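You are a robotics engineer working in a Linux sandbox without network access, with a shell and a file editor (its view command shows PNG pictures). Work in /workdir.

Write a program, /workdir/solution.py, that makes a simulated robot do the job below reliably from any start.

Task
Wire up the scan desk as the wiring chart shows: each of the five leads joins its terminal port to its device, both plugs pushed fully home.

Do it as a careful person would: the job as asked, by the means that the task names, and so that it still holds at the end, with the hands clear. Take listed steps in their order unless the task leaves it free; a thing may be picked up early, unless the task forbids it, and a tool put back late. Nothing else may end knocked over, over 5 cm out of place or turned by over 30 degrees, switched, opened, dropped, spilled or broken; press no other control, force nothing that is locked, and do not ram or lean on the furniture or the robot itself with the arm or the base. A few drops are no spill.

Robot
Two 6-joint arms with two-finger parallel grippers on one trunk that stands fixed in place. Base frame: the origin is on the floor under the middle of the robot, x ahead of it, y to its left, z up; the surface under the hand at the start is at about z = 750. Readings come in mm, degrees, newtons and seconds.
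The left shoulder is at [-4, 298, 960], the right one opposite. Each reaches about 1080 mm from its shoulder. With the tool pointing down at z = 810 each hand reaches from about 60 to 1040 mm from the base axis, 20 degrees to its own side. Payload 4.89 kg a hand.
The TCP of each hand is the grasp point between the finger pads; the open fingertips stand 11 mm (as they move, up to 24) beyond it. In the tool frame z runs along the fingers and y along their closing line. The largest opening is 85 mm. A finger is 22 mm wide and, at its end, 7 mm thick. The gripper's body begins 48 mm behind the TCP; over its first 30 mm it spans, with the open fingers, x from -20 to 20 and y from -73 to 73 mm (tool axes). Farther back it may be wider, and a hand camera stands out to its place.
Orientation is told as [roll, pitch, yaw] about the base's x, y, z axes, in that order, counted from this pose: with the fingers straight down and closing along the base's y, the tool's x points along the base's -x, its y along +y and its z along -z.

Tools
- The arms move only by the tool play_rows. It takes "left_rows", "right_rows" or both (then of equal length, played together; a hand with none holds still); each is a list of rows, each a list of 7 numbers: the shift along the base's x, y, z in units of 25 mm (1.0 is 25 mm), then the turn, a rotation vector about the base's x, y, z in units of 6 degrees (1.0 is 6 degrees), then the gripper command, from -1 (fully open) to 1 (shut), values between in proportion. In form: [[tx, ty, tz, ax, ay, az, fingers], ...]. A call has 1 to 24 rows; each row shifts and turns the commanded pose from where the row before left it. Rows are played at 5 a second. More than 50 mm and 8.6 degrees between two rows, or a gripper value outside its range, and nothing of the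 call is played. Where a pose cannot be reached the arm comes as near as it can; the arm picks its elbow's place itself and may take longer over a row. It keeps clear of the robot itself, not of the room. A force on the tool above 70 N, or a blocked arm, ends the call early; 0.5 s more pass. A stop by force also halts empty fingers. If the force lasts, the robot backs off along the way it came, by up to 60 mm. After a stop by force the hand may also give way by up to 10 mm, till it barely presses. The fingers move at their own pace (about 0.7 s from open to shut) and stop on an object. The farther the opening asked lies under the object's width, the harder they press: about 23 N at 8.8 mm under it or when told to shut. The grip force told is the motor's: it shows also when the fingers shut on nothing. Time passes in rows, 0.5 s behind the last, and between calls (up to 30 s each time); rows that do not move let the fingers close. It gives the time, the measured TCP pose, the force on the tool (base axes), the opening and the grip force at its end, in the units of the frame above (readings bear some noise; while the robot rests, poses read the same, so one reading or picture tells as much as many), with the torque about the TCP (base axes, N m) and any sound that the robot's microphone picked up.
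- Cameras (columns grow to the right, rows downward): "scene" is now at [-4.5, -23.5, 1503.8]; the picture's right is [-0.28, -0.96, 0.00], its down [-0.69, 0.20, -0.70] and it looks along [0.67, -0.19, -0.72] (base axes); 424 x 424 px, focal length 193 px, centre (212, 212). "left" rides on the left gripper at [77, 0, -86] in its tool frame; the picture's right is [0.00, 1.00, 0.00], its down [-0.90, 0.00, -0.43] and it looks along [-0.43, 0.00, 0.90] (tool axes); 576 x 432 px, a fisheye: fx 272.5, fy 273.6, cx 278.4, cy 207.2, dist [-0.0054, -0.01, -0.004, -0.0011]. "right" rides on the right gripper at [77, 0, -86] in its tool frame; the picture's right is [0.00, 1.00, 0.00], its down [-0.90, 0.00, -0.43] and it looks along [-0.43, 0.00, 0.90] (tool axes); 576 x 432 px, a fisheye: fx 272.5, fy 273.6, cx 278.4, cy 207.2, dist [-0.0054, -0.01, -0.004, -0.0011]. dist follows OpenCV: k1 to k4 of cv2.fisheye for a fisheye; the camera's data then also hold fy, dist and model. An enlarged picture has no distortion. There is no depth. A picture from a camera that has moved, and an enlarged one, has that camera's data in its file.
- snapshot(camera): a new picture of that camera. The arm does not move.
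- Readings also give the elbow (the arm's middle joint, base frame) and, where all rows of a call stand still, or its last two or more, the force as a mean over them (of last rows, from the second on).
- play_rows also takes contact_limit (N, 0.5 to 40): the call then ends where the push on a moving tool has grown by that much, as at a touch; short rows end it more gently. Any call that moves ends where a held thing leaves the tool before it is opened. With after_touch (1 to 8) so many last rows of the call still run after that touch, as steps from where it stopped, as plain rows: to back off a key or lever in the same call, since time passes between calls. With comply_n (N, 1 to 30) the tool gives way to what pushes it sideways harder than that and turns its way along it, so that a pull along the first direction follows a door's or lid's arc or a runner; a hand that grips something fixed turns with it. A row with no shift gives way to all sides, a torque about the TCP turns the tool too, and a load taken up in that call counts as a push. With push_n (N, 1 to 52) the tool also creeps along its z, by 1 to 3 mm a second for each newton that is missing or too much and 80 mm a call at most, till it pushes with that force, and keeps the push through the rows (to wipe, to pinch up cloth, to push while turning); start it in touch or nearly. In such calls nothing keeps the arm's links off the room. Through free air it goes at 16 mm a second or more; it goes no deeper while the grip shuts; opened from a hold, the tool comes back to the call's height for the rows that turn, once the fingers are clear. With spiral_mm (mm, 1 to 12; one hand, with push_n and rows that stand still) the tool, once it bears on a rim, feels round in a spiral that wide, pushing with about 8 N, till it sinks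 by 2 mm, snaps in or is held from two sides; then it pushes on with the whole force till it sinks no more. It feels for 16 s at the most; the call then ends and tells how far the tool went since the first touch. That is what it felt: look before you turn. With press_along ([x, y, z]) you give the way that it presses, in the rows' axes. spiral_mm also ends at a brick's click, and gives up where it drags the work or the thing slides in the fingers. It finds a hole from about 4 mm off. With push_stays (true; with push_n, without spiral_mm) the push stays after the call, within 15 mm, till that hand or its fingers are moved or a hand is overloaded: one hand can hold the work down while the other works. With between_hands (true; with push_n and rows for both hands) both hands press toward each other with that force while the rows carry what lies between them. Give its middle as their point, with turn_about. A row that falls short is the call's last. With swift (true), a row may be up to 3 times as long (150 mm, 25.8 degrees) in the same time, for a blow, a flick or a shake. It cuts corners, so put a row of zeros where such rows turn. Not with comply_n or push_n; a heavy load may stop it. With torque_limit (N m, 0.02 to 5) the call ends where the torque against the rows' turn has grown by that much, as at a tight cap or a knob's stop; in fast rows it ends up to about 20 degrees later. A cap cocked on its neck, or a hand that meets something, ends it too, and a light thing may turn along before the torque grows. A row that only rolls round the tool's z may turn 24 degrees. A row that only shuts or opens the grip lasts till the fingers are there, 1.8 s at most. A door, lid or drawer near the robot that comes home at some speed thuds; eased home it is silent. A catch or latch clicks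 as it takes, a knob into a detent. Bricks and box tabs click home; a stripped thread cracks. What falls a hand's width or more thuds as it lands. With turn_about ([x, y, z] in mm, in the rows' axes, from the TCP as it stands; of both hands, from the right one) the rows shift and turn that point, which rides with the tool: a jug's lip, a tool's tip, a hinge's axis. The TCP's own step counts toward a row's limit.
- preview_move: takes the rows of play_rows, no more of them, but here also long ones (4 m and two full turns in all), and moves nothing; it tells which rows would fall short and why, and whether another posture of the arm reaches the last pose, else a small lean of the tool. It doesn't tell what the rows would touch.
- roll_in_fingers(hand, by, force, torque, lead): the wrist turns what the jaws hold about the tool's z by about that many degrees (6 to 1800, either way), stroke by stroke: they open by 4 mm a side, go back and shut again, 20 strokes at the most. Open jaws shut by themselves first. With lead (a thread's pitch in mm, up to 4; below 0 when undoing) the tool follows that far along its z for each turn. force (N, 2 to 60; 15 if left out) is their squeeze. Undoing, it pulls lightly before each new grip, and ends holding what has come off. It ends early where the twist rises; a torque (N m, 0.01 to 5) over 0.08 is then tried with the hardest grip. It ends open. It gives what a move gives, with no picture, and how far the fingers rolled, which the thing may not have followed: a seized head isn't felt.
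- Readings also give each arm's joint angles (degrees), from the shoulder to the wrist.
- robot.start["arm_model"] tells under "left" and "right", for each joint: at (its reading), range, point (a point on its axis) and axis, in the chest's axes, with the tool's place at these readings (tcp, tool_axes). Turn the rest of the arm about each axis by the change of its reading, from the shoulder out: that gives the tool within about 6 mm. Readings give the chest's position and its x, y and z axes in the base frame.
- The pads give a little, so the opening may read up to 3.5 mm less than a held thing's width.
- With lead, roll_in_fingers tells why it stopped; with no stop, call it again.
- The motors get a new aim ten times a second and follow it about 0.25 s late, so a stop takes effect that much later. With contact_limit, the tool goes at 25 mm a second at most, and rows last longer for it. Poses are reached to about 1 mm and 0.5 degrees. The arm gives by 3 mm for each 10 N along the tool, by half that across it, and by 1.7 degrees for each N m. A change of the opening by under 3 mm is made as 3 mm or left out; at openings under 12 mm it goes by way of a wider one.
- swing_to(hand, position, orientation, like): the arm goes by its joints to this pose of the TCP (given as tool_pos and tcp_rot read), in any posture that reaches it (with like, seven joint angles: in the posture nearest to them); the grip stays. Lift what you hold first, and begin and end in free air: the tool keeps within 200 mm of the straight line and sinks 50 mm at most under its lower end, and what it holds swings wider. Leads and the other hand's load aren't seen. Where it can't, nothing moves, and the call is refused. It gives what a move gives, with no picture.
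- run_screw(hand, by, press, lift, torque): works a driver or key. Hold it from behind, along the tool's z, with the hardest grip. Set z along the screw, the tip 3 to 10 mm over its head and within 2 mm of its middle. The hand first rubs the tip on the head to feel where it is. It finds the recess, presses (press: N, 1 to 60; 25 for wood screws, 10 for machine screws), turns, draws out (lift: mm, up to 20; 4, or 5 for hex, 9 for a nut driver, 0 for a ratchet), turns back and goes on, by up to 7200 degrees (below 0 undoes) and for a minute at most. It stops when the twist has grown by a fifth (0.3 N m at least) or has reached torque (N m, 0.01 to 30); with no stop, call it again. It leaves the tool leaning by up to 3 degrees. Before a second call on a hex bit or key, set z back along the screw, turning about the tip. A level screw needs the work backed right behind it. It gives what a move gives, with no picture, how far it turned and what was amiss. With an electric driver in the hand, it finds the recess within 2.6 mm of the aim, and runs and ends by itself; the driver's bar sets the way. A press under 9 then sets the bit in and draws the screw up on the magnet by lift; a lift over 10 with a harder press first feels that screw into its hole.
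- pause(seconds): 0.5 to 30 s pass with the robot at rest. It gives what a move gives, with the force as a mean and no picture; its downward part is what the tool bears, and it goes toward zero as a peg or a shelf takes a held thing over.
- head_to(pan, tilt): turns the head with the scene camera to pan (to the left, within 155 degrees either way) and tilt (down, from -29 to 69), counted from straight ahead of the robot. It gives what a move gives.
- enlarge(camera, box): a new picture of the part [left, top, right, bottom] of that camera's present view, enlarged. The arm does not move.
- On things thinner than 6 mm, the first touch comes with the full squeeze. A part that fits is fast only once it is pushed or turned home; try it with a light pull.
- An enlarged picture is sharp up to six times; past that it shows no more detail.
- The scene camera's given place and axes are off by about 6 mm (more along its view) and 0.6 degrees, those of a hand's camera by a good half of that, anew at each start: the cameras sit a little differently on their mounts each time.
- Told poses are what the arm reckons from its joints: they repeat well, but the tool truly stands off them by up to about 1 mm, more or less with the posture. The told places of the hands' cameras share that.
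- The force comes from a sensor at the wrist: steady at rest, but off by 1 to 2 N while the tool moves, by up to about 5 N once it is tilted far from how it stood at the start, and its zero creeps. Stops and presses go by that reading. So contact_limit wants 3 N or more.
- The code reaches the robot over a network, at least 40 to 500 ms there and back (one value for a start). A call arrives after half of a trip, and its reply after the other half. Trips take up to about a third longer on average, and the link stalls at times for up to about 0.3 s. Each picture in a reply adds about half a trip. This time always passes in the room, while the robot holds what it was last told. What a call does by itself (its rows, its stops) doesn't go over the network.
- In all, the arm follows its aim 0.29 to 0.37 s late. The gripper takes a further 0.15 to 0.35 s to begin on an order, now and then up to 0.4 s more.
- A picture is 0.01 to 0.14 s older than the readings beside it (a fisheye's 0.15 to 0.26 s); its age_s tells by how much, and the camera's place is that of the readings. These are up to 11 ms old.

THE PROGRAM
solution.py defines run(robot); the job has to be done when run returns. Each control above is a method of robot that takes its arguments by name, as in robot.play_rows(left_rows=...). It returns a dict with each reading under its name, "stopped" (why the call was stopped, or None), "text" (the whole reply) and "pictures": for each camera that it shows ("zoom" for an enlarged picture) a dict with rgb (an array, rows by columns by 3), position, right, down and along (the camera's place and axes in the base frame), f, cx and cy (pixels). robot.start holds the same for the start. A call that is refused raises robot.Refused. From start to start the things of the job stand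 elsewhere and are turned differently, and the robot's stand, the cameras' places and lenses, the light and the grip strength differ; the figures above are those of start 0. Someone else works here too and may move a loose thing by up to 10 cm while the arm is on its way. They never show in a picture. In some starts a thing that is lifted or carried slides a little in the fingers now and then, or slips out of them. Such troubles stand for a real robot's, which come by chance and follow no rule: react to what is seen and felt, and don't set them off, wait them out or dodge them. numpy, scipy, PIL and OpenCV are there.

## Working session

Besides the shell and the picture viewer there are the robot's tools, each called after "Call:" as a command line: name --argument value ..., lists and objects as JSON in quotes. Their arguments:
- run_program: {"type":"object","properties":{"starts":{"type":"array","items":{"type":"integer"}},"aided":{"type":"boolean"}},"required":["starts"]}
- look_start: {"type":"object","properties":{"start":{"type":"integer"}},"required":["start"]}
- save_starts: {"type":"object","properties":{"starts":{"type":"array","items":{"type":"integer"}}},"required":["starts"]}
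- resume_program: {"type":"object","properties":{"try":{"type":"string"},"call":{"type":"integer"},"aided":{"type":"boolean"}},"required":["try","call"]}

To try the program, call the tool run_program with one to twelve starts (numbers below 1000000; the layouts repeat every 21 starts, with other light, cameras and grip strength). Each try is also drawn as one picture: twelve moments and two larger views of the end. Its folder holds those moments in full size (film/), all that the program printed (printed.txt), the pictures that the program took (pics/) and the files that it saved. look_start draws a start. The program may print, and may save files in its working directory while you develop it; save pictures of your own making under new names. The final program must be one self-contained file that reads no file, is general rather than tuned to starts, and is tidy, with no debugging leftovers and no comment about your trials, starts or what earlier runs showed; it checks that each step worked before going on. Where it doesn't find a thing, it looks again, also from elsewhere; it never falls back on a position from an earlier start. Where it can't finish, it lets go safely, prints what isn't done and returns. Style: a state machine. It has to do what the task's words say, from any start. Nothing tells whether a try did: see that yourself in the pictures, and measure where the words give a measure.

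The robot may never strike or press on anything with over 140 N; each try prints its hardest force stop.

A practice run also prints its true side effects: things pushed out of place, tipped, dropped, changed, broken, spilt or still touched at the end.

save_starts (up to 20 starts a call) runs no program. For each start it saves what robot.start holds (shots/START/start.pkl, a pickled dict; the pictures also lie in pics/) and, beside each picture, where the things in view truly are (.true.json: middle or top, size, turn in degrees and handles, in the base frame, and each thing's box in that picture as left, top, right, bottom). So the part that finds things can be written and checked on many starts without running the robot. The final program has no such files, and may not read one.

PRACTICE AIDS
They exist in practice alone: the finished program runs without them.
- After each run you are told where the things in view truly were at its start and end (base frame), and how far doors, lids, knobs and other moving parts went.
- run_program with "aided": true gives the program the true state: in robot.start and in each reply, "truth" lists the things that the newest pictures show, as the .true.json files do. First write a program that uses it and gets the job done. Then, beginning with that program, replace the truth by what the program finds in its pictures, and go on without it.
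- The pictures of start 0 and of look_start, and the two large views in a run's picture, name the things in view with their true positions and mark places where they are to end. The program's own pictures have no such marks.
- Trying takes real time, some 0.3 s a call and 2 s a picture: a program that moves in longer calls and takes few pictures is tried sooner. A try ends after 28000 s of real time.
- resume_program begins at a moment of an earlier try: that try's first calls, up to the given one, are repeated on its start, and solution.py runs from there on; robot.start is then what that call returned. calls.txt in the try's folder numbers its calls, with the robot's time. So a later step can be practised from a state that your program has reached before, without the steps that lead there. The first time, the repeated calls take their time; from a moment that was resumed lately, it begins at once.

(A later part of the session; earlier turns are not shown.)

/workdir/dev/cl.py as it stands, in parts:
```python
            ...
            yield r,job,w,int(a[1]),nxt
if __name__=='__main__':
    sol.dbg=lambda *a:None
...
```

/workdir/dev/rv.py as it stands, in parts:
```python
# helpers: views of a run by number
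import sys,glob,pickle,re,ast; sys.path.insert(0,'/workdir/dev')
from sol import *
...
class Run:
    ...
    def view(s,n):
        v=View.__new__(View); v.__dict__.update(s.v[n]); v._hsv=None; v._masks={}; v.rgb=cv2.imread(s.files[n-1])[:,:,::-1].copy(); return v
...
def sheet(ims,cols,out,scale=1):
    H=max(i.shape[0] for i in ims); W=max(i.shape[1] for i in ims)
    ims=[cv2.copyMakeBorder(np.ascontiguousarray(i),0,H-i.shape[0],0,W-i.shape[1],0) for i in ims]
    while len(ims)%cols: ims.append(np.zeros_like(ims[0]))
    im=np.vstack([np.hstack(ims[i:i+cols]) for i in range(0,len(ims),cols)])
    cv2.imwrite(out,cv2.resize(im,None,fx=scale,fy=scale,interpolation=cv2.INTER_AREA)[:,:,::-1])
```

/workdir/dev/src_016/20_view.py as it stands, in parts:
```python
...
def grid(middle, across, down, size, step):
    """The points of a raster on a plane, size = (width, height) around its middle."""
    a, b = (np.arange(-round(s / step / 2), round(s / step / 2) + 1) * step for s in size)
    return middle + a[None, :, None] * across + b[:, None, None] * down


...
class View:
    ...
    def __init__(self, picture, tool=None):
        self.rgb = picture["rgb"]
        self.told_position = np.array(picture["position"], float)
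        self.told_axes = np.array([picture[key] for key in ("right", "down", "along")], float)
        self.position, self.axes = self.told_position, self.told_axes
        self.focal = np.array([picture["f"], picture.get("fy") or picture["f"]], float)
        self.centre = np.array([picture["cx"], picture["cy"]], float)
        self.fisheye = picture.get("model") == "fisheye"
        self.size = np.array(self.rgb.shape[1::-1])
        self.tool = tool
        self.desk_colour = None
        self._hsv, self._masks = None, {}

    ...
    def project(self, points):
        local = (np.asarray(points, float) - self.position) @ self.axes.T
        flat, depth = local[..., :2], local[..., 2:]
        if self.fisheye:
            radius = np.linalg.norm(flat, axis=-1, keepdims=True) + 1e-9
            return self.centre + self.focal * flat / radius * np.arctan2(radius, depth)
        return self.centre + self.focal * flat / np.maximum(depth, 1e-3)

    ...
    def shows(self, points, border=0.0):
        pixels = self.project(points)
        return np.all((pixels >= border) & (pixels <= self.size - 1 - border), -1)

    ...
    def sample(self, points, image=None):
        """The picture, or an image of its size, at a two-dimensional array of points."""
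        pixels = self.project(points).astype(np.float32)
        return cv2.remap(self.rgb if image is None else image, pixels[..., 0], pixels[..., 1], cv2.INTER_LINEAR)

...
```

View /tmp/o.png

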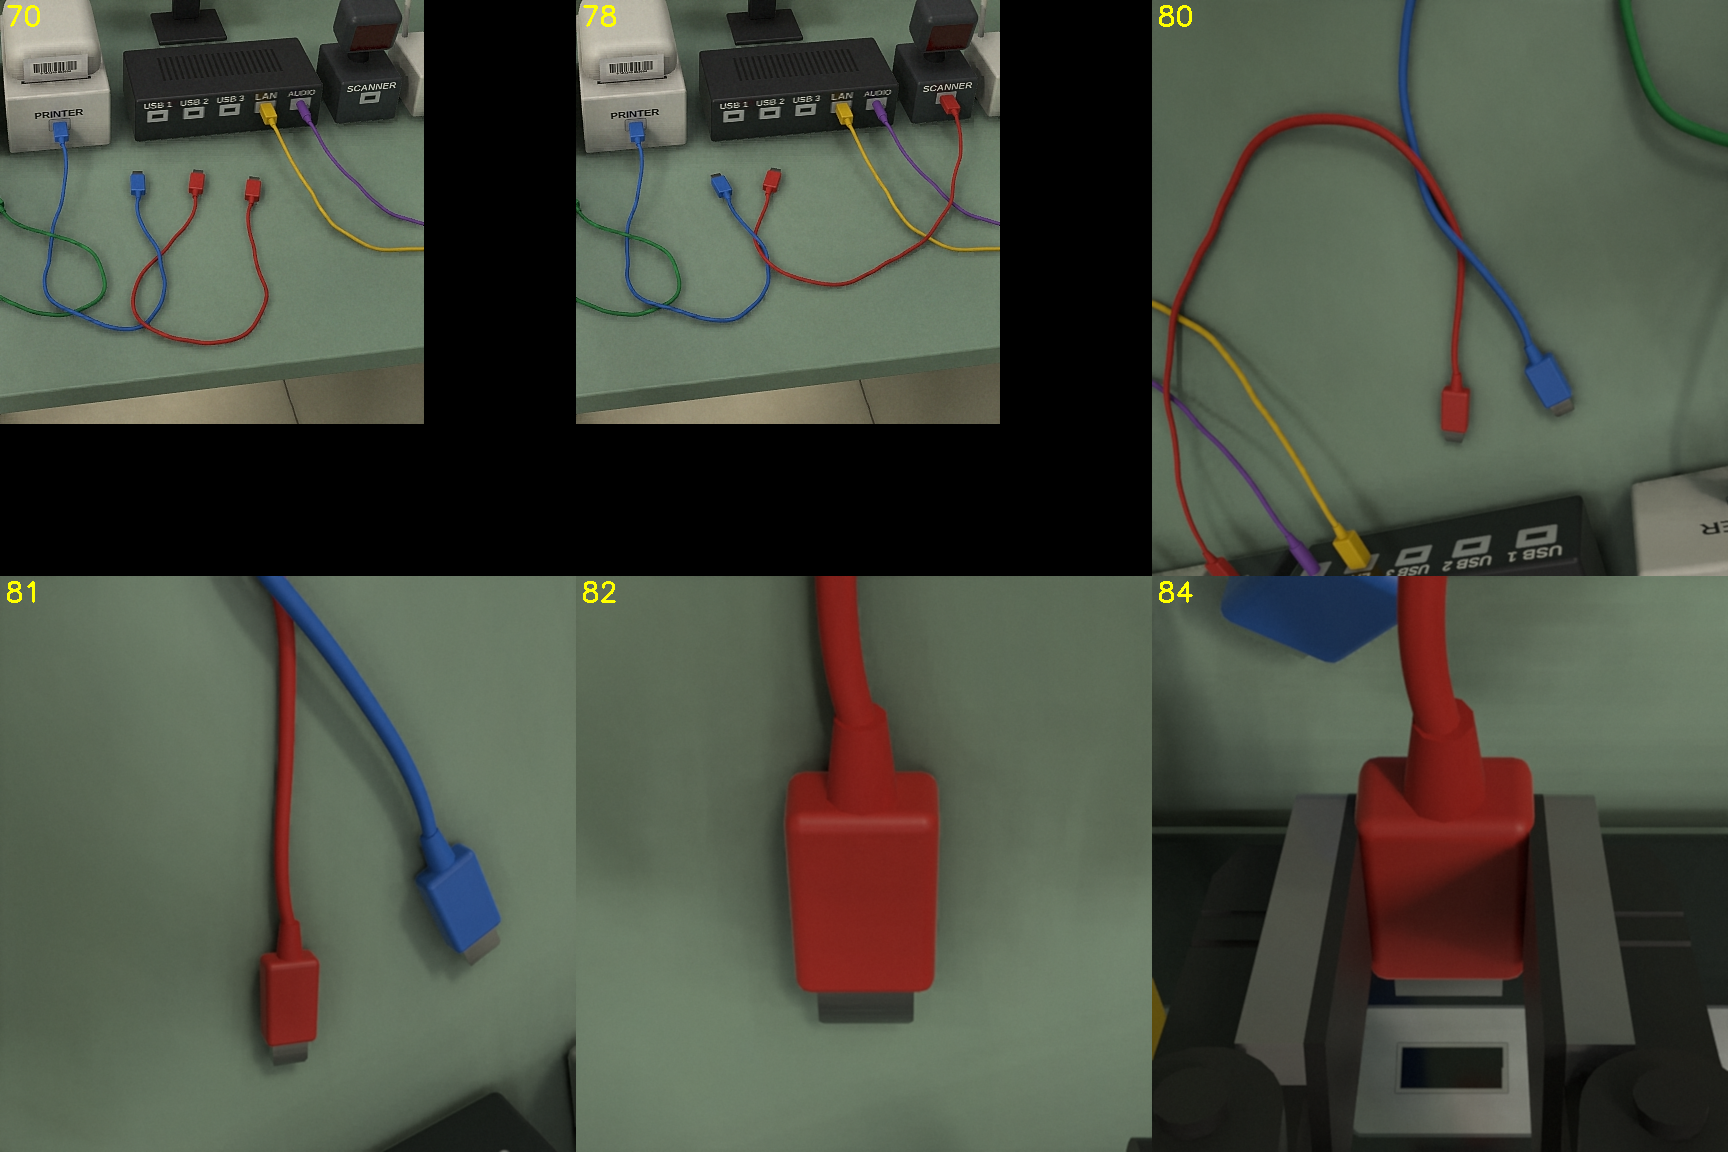

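```bash
cd /workdir && cat dev/rv.py && grep -n "overview" runs/016_start18/log.txt | head -3 && cat > dev/top.py <<'E'
import sys; sys.path.insert(0,'/workdir/dev')
from rv import *
def scene_triples(r):
    ns=[n for n in sorted(r.views) if r.views[n].get('tool') is None or r.views[n]['position'][2]>1400]
    out=[]; 
    for n in ns:
        if n>8 and (not out or len(out[-1])==3 or n!=out[-1][-1]+1): out.append([n])
        elif n>8: out[-1].append(n)
    return [t for t in out if len(t)==3]
def top(r,t,step=2.0):
    P=grid(np.array([760.,-280,752]),-Y,-X,(960,400),step); im=np.zeros(P.shape[:2]+(3,),np.uint8); best=np.full(P.shape[:2],1e9)
    for n in t:
        v=r.view(n); px=v.project(P); d=np.abs(px[...,0]-v.size[0]/2)+1e4*~v.shows(P); m=d<np.minimum(best,9e3); im[m]=v.sample(P)[m]; best=np.minimum(best,d)
    return im
if __name__=='__main__':
    ims=[]
    for a in sys.argv[1:]:
        name,*ks=a.split(':'); r=Run(name); T=scene_triples(r)
        for k in ([int(x) for x in ks[0].split(',')] if ks else range(len(T))):
            if k<len(T):
                im=top(r,T[k]); cv2.putText(im,'%s %d v%d'%(name[4:],k,T[k][0]),(5,190),0,0.5,(255,255,0),1); ims.append(im)
    sheet(ims,3,'/tmp/o.png',1)
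E
python dev/top.py $(for i in 0 1 2 3 4 5 6 7 8 9 10; do echo 015_start$i:0; done) $(for i in 11 12 13 14 15 16 17 18 19 20; do echo 016_start$i:0; done)
```

```text
# helpers: views of a run by number
import sys,glob,pickle,re,ast; sys.path.insert(0,'/workdir/dev')
from sol import *
np.set_printoptions(precision=2,suppress=True,linewidth=200)
class Run:
    def __init__(s,name):
        s.d='/workdir/runs/'+name+'/'; s.v=pickle.load(open(s.d+'views.pkl','rb'))
        s.files=sorted(glob.glob(s.d+'pics/*_zoom.png'),key=lambda f:int(f.split('/')[-1].split('_')[0]))
        s.log=open(s.d+'log.txt').read().split('\n')
        l=[x for x in s.log if x.startswith('chart')][-1]
        s.colours=ast.literal_eval(l[l.index('[('):])
    def file(s,n): return s.files[n-1]
    def view(s,n):
        v=View.__new__(View); v.__dict__.update(s.v[n]); v._hsv=None; v._masks={}; v.rgb=cv2.imread(s.files[n-1])[:,:,::-1].copy(); return v
    def lead(s,row):
        c=s.colours; return Lead(row+1,c[row],c[:row]+c[row+1:],KINDS[max(row-2,0)],[])
def plug_of(kind,t):
    a=[float(x) for x in re.findall(r'-?\d+\.\d+',t)]
    return Plug(kind,np.array(a[:3]),turn(*a[3:6]))
def draw(v,plug,im,col=(0,255,255)):
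    px=v.project(plug.at(body_corners(plug.kind))); cv2.polylines(im,[cv2.convexHull((px*16).astype(np.int32))],True,col,1,cv2.LINE_AA,4)
def dots(v,pts,im,col):
    for p in v.project(pts): cv2.circle(im,(int(p[0]),int(p[1])),1,col,-1)
def sheet(ims,cols,out,scale=1):
    H=max(i.shape[0] for i in ims); W=max(i.shape[1] for i in ims)
    ims=[cv2.copyMakeBorder(np.ascontiguousarray(i),0,H-i.shape[0],0,W-i.shape[1],0) for i in ims]
    while len(ims)%cols: ims.append(np.zeros_like(ims[0]))
    im=np.vstack([np.hstack(ims[i:i+cols]) for i in range(0,len(ims),cols)])
    cv2.imwrite(out,cv2.resize(im,None,fx=scale,fy=scale,interpolation=cv2.INTER_AREA)[:,:,::-1])
23:== overview None
93:== overview 5
156:== overview 1Traceback (most recent call last):
  File "/workdir/dev/top.py", line 18, in <module>
    name,*ks=a.split(':'); r=Run(name); T=scene_triples(r)
                                          ~~~~~~~~~~~~~^^^
  File "/workdir/dev/top.py", line 4, in scene_triples
    ns=[n for n in sorted(r.views) if r.views[n].get('tool') is None or r.views[n]['position'][2]>1400]
                          ^^^^^^^
AttributeError: 'Run' object has no attribute 'views'. Did you mean: 'view'?
```

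View /tmp/o.png

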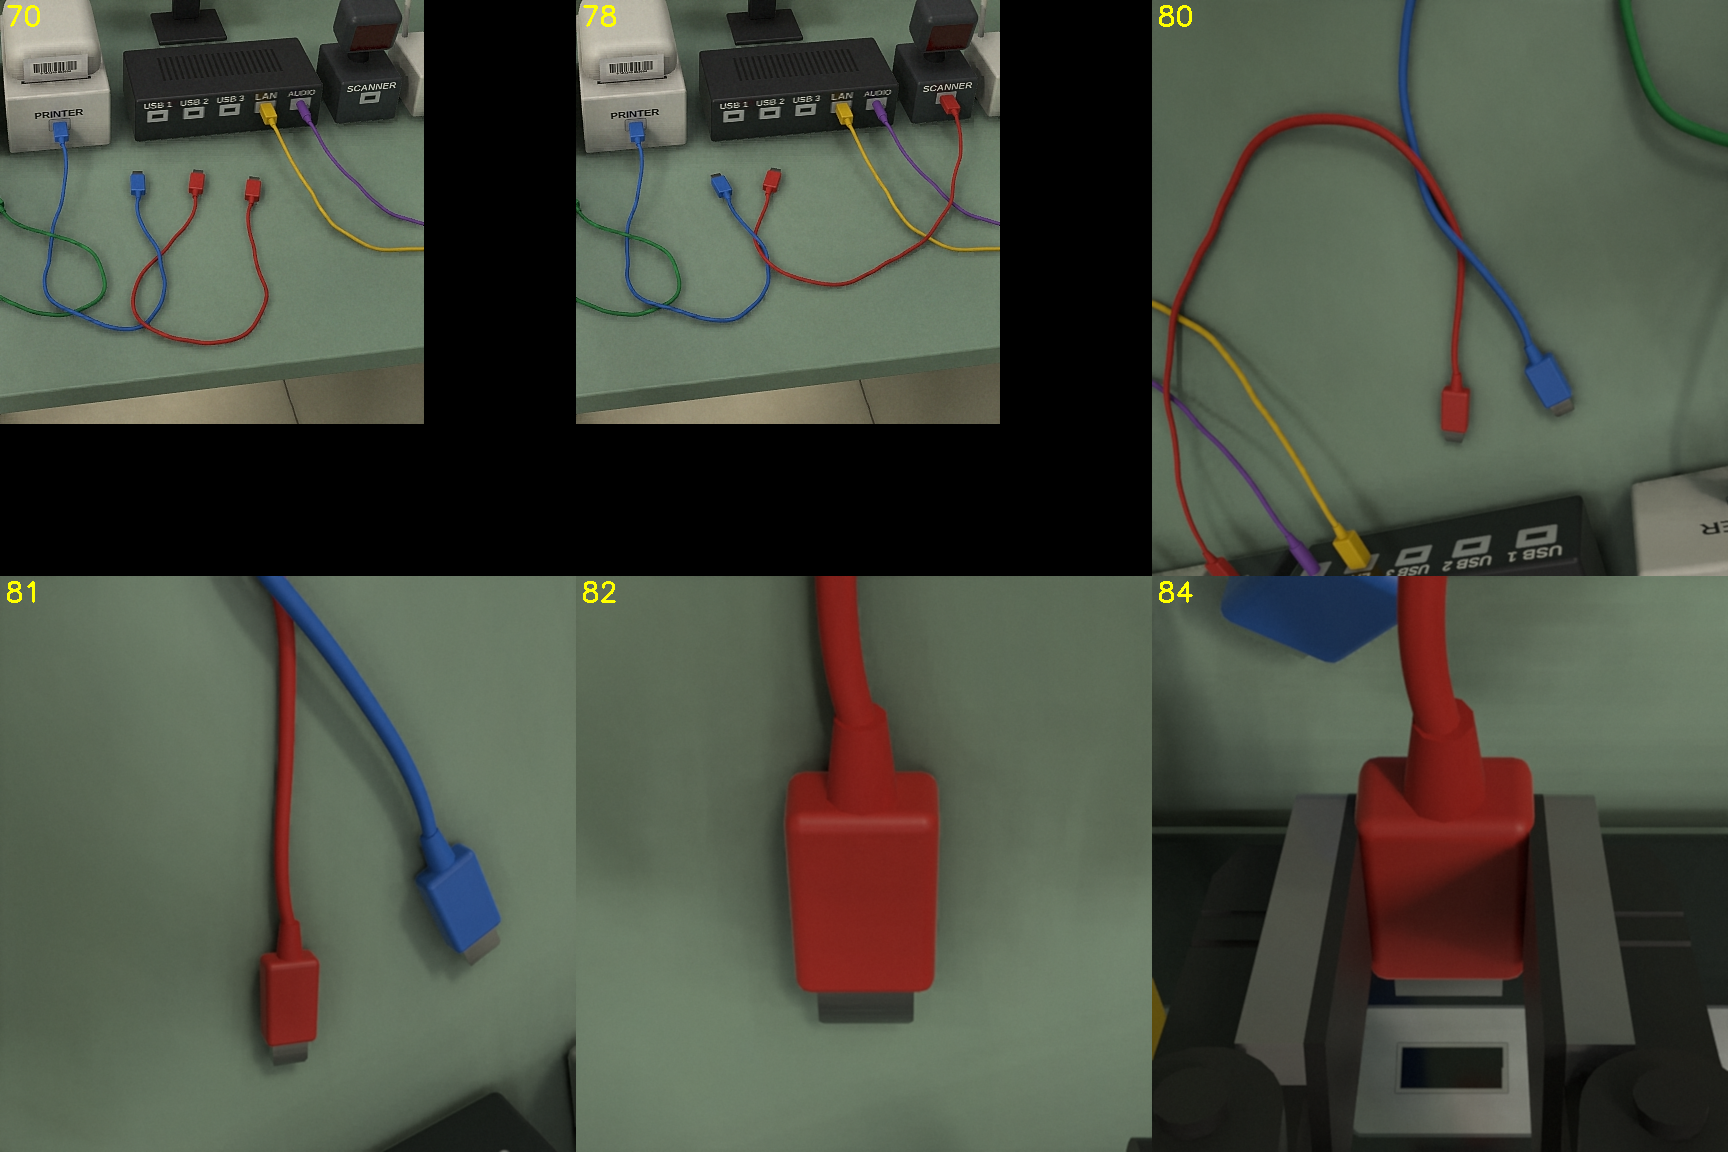

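```bash
cd /workdir && sed -i 's/r\.views/r.v/g' dev/top.py && python dev/top.py $(for i in 0 1 2 3 4 5 6 7 8 9 10; do echo 015_start$i:0; done) $(for i in 11 12 13 14 15 16 17 18 19 20; do echo 016_start$i:0; done) && echo ok
```

```text
ok
```

View /tmp/o.png

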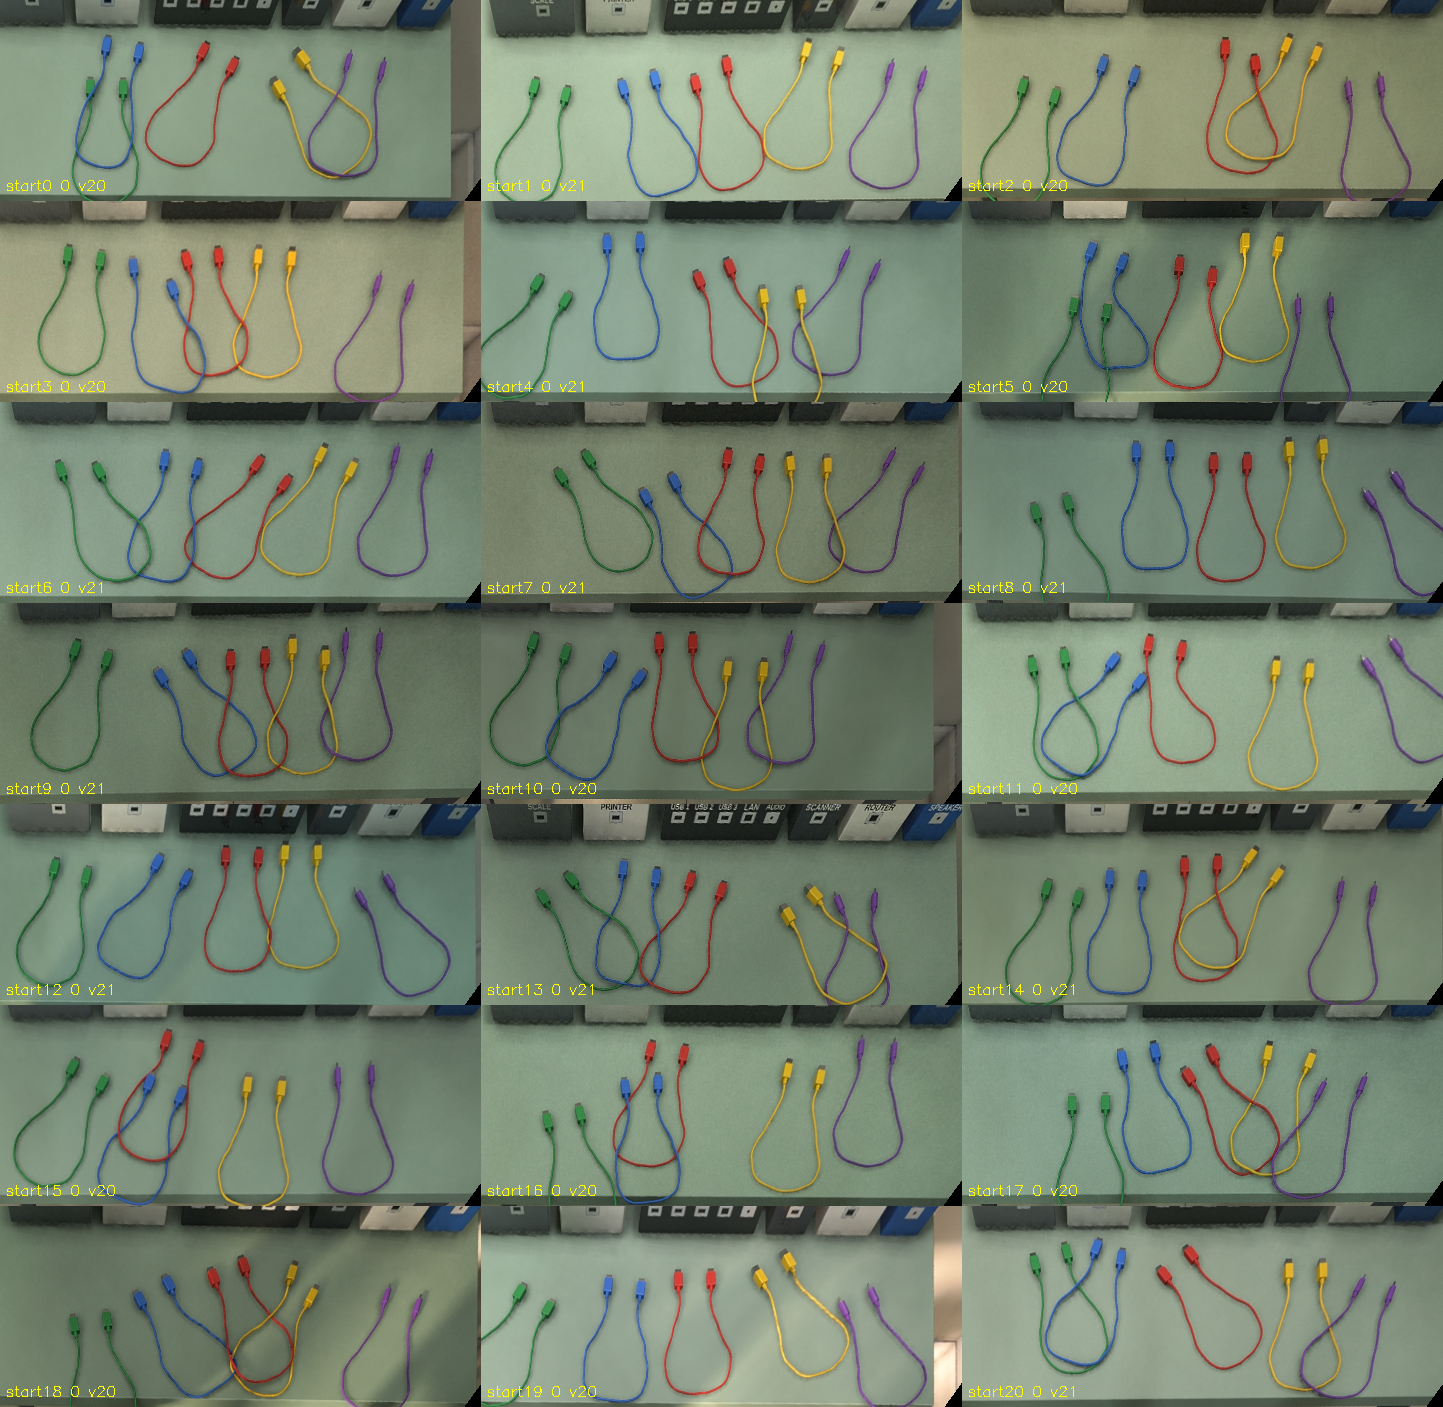

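```bash
cd /workdir && for f in runs/01[56]_*/log.txt; do awk -v f=$f '/^== /{s=$0} /pop/{print f, s, substr($0,1,150)}' $f; done; grep -A3 "wide 80\|wide 107" runs/016_start9/log.txt | grep "cover\|fit" | cut -c1-200; grep "holds" runs/016_start9/log.txt | head -1 | cut -c1-600;  grep "holds" runs/016_start18/log.txt | tail -1 | cut -c1-600; cat dev/cl.py; head -c 600 runs/016_start9/calls.txt
```

```text
runs/015_start11/log.txt == inspect 5     . 492.10 r 7 p [724.2 -337.2 979.1] e [-0.9 -0.1 0.8] F [-0.8 -1.3 0.3] w 49.60  heard: pop, thud
runs/015_start2/log.txt == shift_plug 7     . 698.10 r 2 p [842.5 -279.7 787.8] e [0.1 1.3 8.6] F [-0.9 0.6 0.3] w 3.20 stopped in row 2 (right hand): the force on the tool passed its limit 
runs/015_start9/log.txt == shift_plug 7     . 539.00 r 7 p [758.2 -359.1 792.0] e [-0.1 -0.3 0.4] F [-0.1 -0.4 0.2] w 3.20  heard: pop
runs/016_start18/log.txt == shift_plug 4     . 661.70 r 7 p [689.4 -180.0 786.7] e [-0.6 -0.2 0.5] F [1.3 -1.2 0.1] w 2.90  heard: pop
runs/016_start9/log.txt == shift_plug 5     . 481.20 r 6 p [850.8 -441.6 779.6] e [-0.2 -0.4 7.3] F [0.2 -1.2 1.8] w 14.00 stopped in row 5 (right hand): the force on the tool changed by as 
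   fit 81 (897.7 -394.9 756.5 | -0.0 0.0 48.2) 0.90
   fit 108 (900.2 -397.9 756.5 | -0.0 0.0 43.3) 0.89
   holds [54, 74, 75, 75, 71, 75, 68, 71, 70, 79, 86, 98, 110, 115, 127, 136, 119, 123, 121, 128, 142, 177, 199, 228, 266, 317, 362, 395, 419, 457, 503, 519, 539, 527, 499, 436, 366, 288, 231, 165] take -65.44 cost 54.16 0.00
   holds [44, 52, 85, 115, 128, 201, 265, 301, 302, 268, 249, 223, 139, 65, 35, 33, 35, 35, 37, 45, 46, 83, 210, 301, 354, 383, 355, 363, 273, 132, 81, 60, 58, 58, 56, 48, 47, 43, 42, 36, 35, 31] take -205.29 cost 31.24 0.00
# replay inspect decisions offline: cl.py run [wide view numbers]
import sys; sys.path.insert(0,'/workdir/dev')
from rv import *
import sol
ROW={0:1,1:0,2:0,3:1,4:2,5:3,6:4,7:2,8:3,9:4}
def cases(name):
    r=Run(name); l=[x for x in r.log if x.startswith('mounts')][-1]
    xyz=[np.array(m.split(),float) for m in re.findall(r'\[(.*?)\]',l)[-3:]]
    job=Job.__new__(Job); job.sockets=[Socket(p,KINDS[max(ROW[i]-2,0)]) for i,p in enumerate(np.array(xyz).T)]; job.inward=X
    job.leads=[r.lead(i) for i in range(5)]
    for i,s in enumerate(job.sockets): job.leads[ROW[i]].sockets.append(s)
    arms=[]
    for side in ('left','right'):
        a=Arm.__new__(Arm); a.side=side; a.base=np.array([60.0, 420.0 if side == "left" else -420.0, 960.0]); arms.append(a)
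    job.arms=arms; job.in_the_way_of=None
    for i,l in enumerate(r.log):
        a=l.split()
        if l.startswith('    .'): job.arm=arms[a[2]=='r']
        if l.startswith('== '): sock=int(a[2]) if a[2]!='None' else None
        if l.startswith('   pressed') and a[-2]=='True': job.sockets[sock].filled=True
        if l.startswith('   seated') and float(a[-1])<0.45: job.sockets[sock].filled=False
        if l.startswith('   wide'): w=int(a[1])
        if l.startswith('   fit'):
            job.socket=job.sockets[sock]; job.lead=job.leads[ROW[sock]]; job.plug=plug_of(job.lead.kind,l[l.index('('):])
            nxt=next(x for x in r.log[i:] if x.startswith('== ')).split()[1]
            yield r,job,w,int(a[1]),nxt
if __name__=='__main__':
    sol.dbg=lambda *a:None
    want=[int(x) for x in sys.argv[2:]]; ims=[]
    for r,job,w,c,nxt in cases(sys.argv[1]):
        if want and w not in want: continue
        vs=[r.view(w),r.view(c)]; old=job.plug
        job.plug,share=fit_lying_plug(vs,job.lead,old)
        job.clutter=cl=Clutter(vs,job.plug,job.lead,job.leads)
        free=job.free_hold() is not None
        if want or free!=(nxt=='take') or job.plug.on_its_side!=old.on_its_side: print(sys.argv[1],w,nxt,'free',free,dbg_plug(job.plug),'%.2f'%share,[cl.crowding(h) for h in working_holds(job.plug)],cl.cover(36)[[0,-1]] if len(cl.cover(36)) else '')
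        if want:
            import time; t=time.time(); sol.dbg=lambda *a:print('  ',*a) if 'holds' in a[0] else None
            hold,shift,angle,spot=job.plan_shift(); print('  time %.1f'%(time.time()-t)); sol.dbg=lambda *a:None
            im=vs[0].rgb.copy(); draw(vs[0],spot,im); dots(vs[0],hold.room()[0][:200],im,(0,255,255))
            p=hold.position-[0,0,FINGER_TIP]; cv2.arrowedLine(im,*[tuple(int(c) for c in vs[0].project(q)) for q in (p,p+shift)],(255,255,255),2); ims.append(im)
    if ims: sheet(ims,len(ims),'/tmp/o_%s.png'%sys.argv[1],0.9)
1 1.2 s head_to
2 1.5 s snapshot
3 4.9 s play_rows
4 7.2 s play_rows
5 7.5 s enlarge
6 7.8 s enlarge
7 8.2 s enlarge
8 8.7 s enlarge
9 9.1 s enlarge
10 13.4 s play_rows
11 13.7 s enlarge
12 16.4 s play_rows
13 16.6 s enlarge
14 19.9 s play_rows
15 20.1 s enlarge
16 22.8 s play_rows
17 23.1 s enlarge
18 24.7 s play_rows
19 25.0 s enlarge
20 28.8 s play_rows
21 32.2 s play_rows
22 32.4 s enlarge
23 35.1 s play_rows
24 35.3 s enlarge
25 38.6 s play_rows
26 38.9 s enlarge
27 41.3 s play_rows
28 41.6 s enlarge
29 44.1 s play_rows
30 44.3 s enlarge
31 47.0 s play_rows
32 47.2 s enlarge
33 50.5 s pla
```

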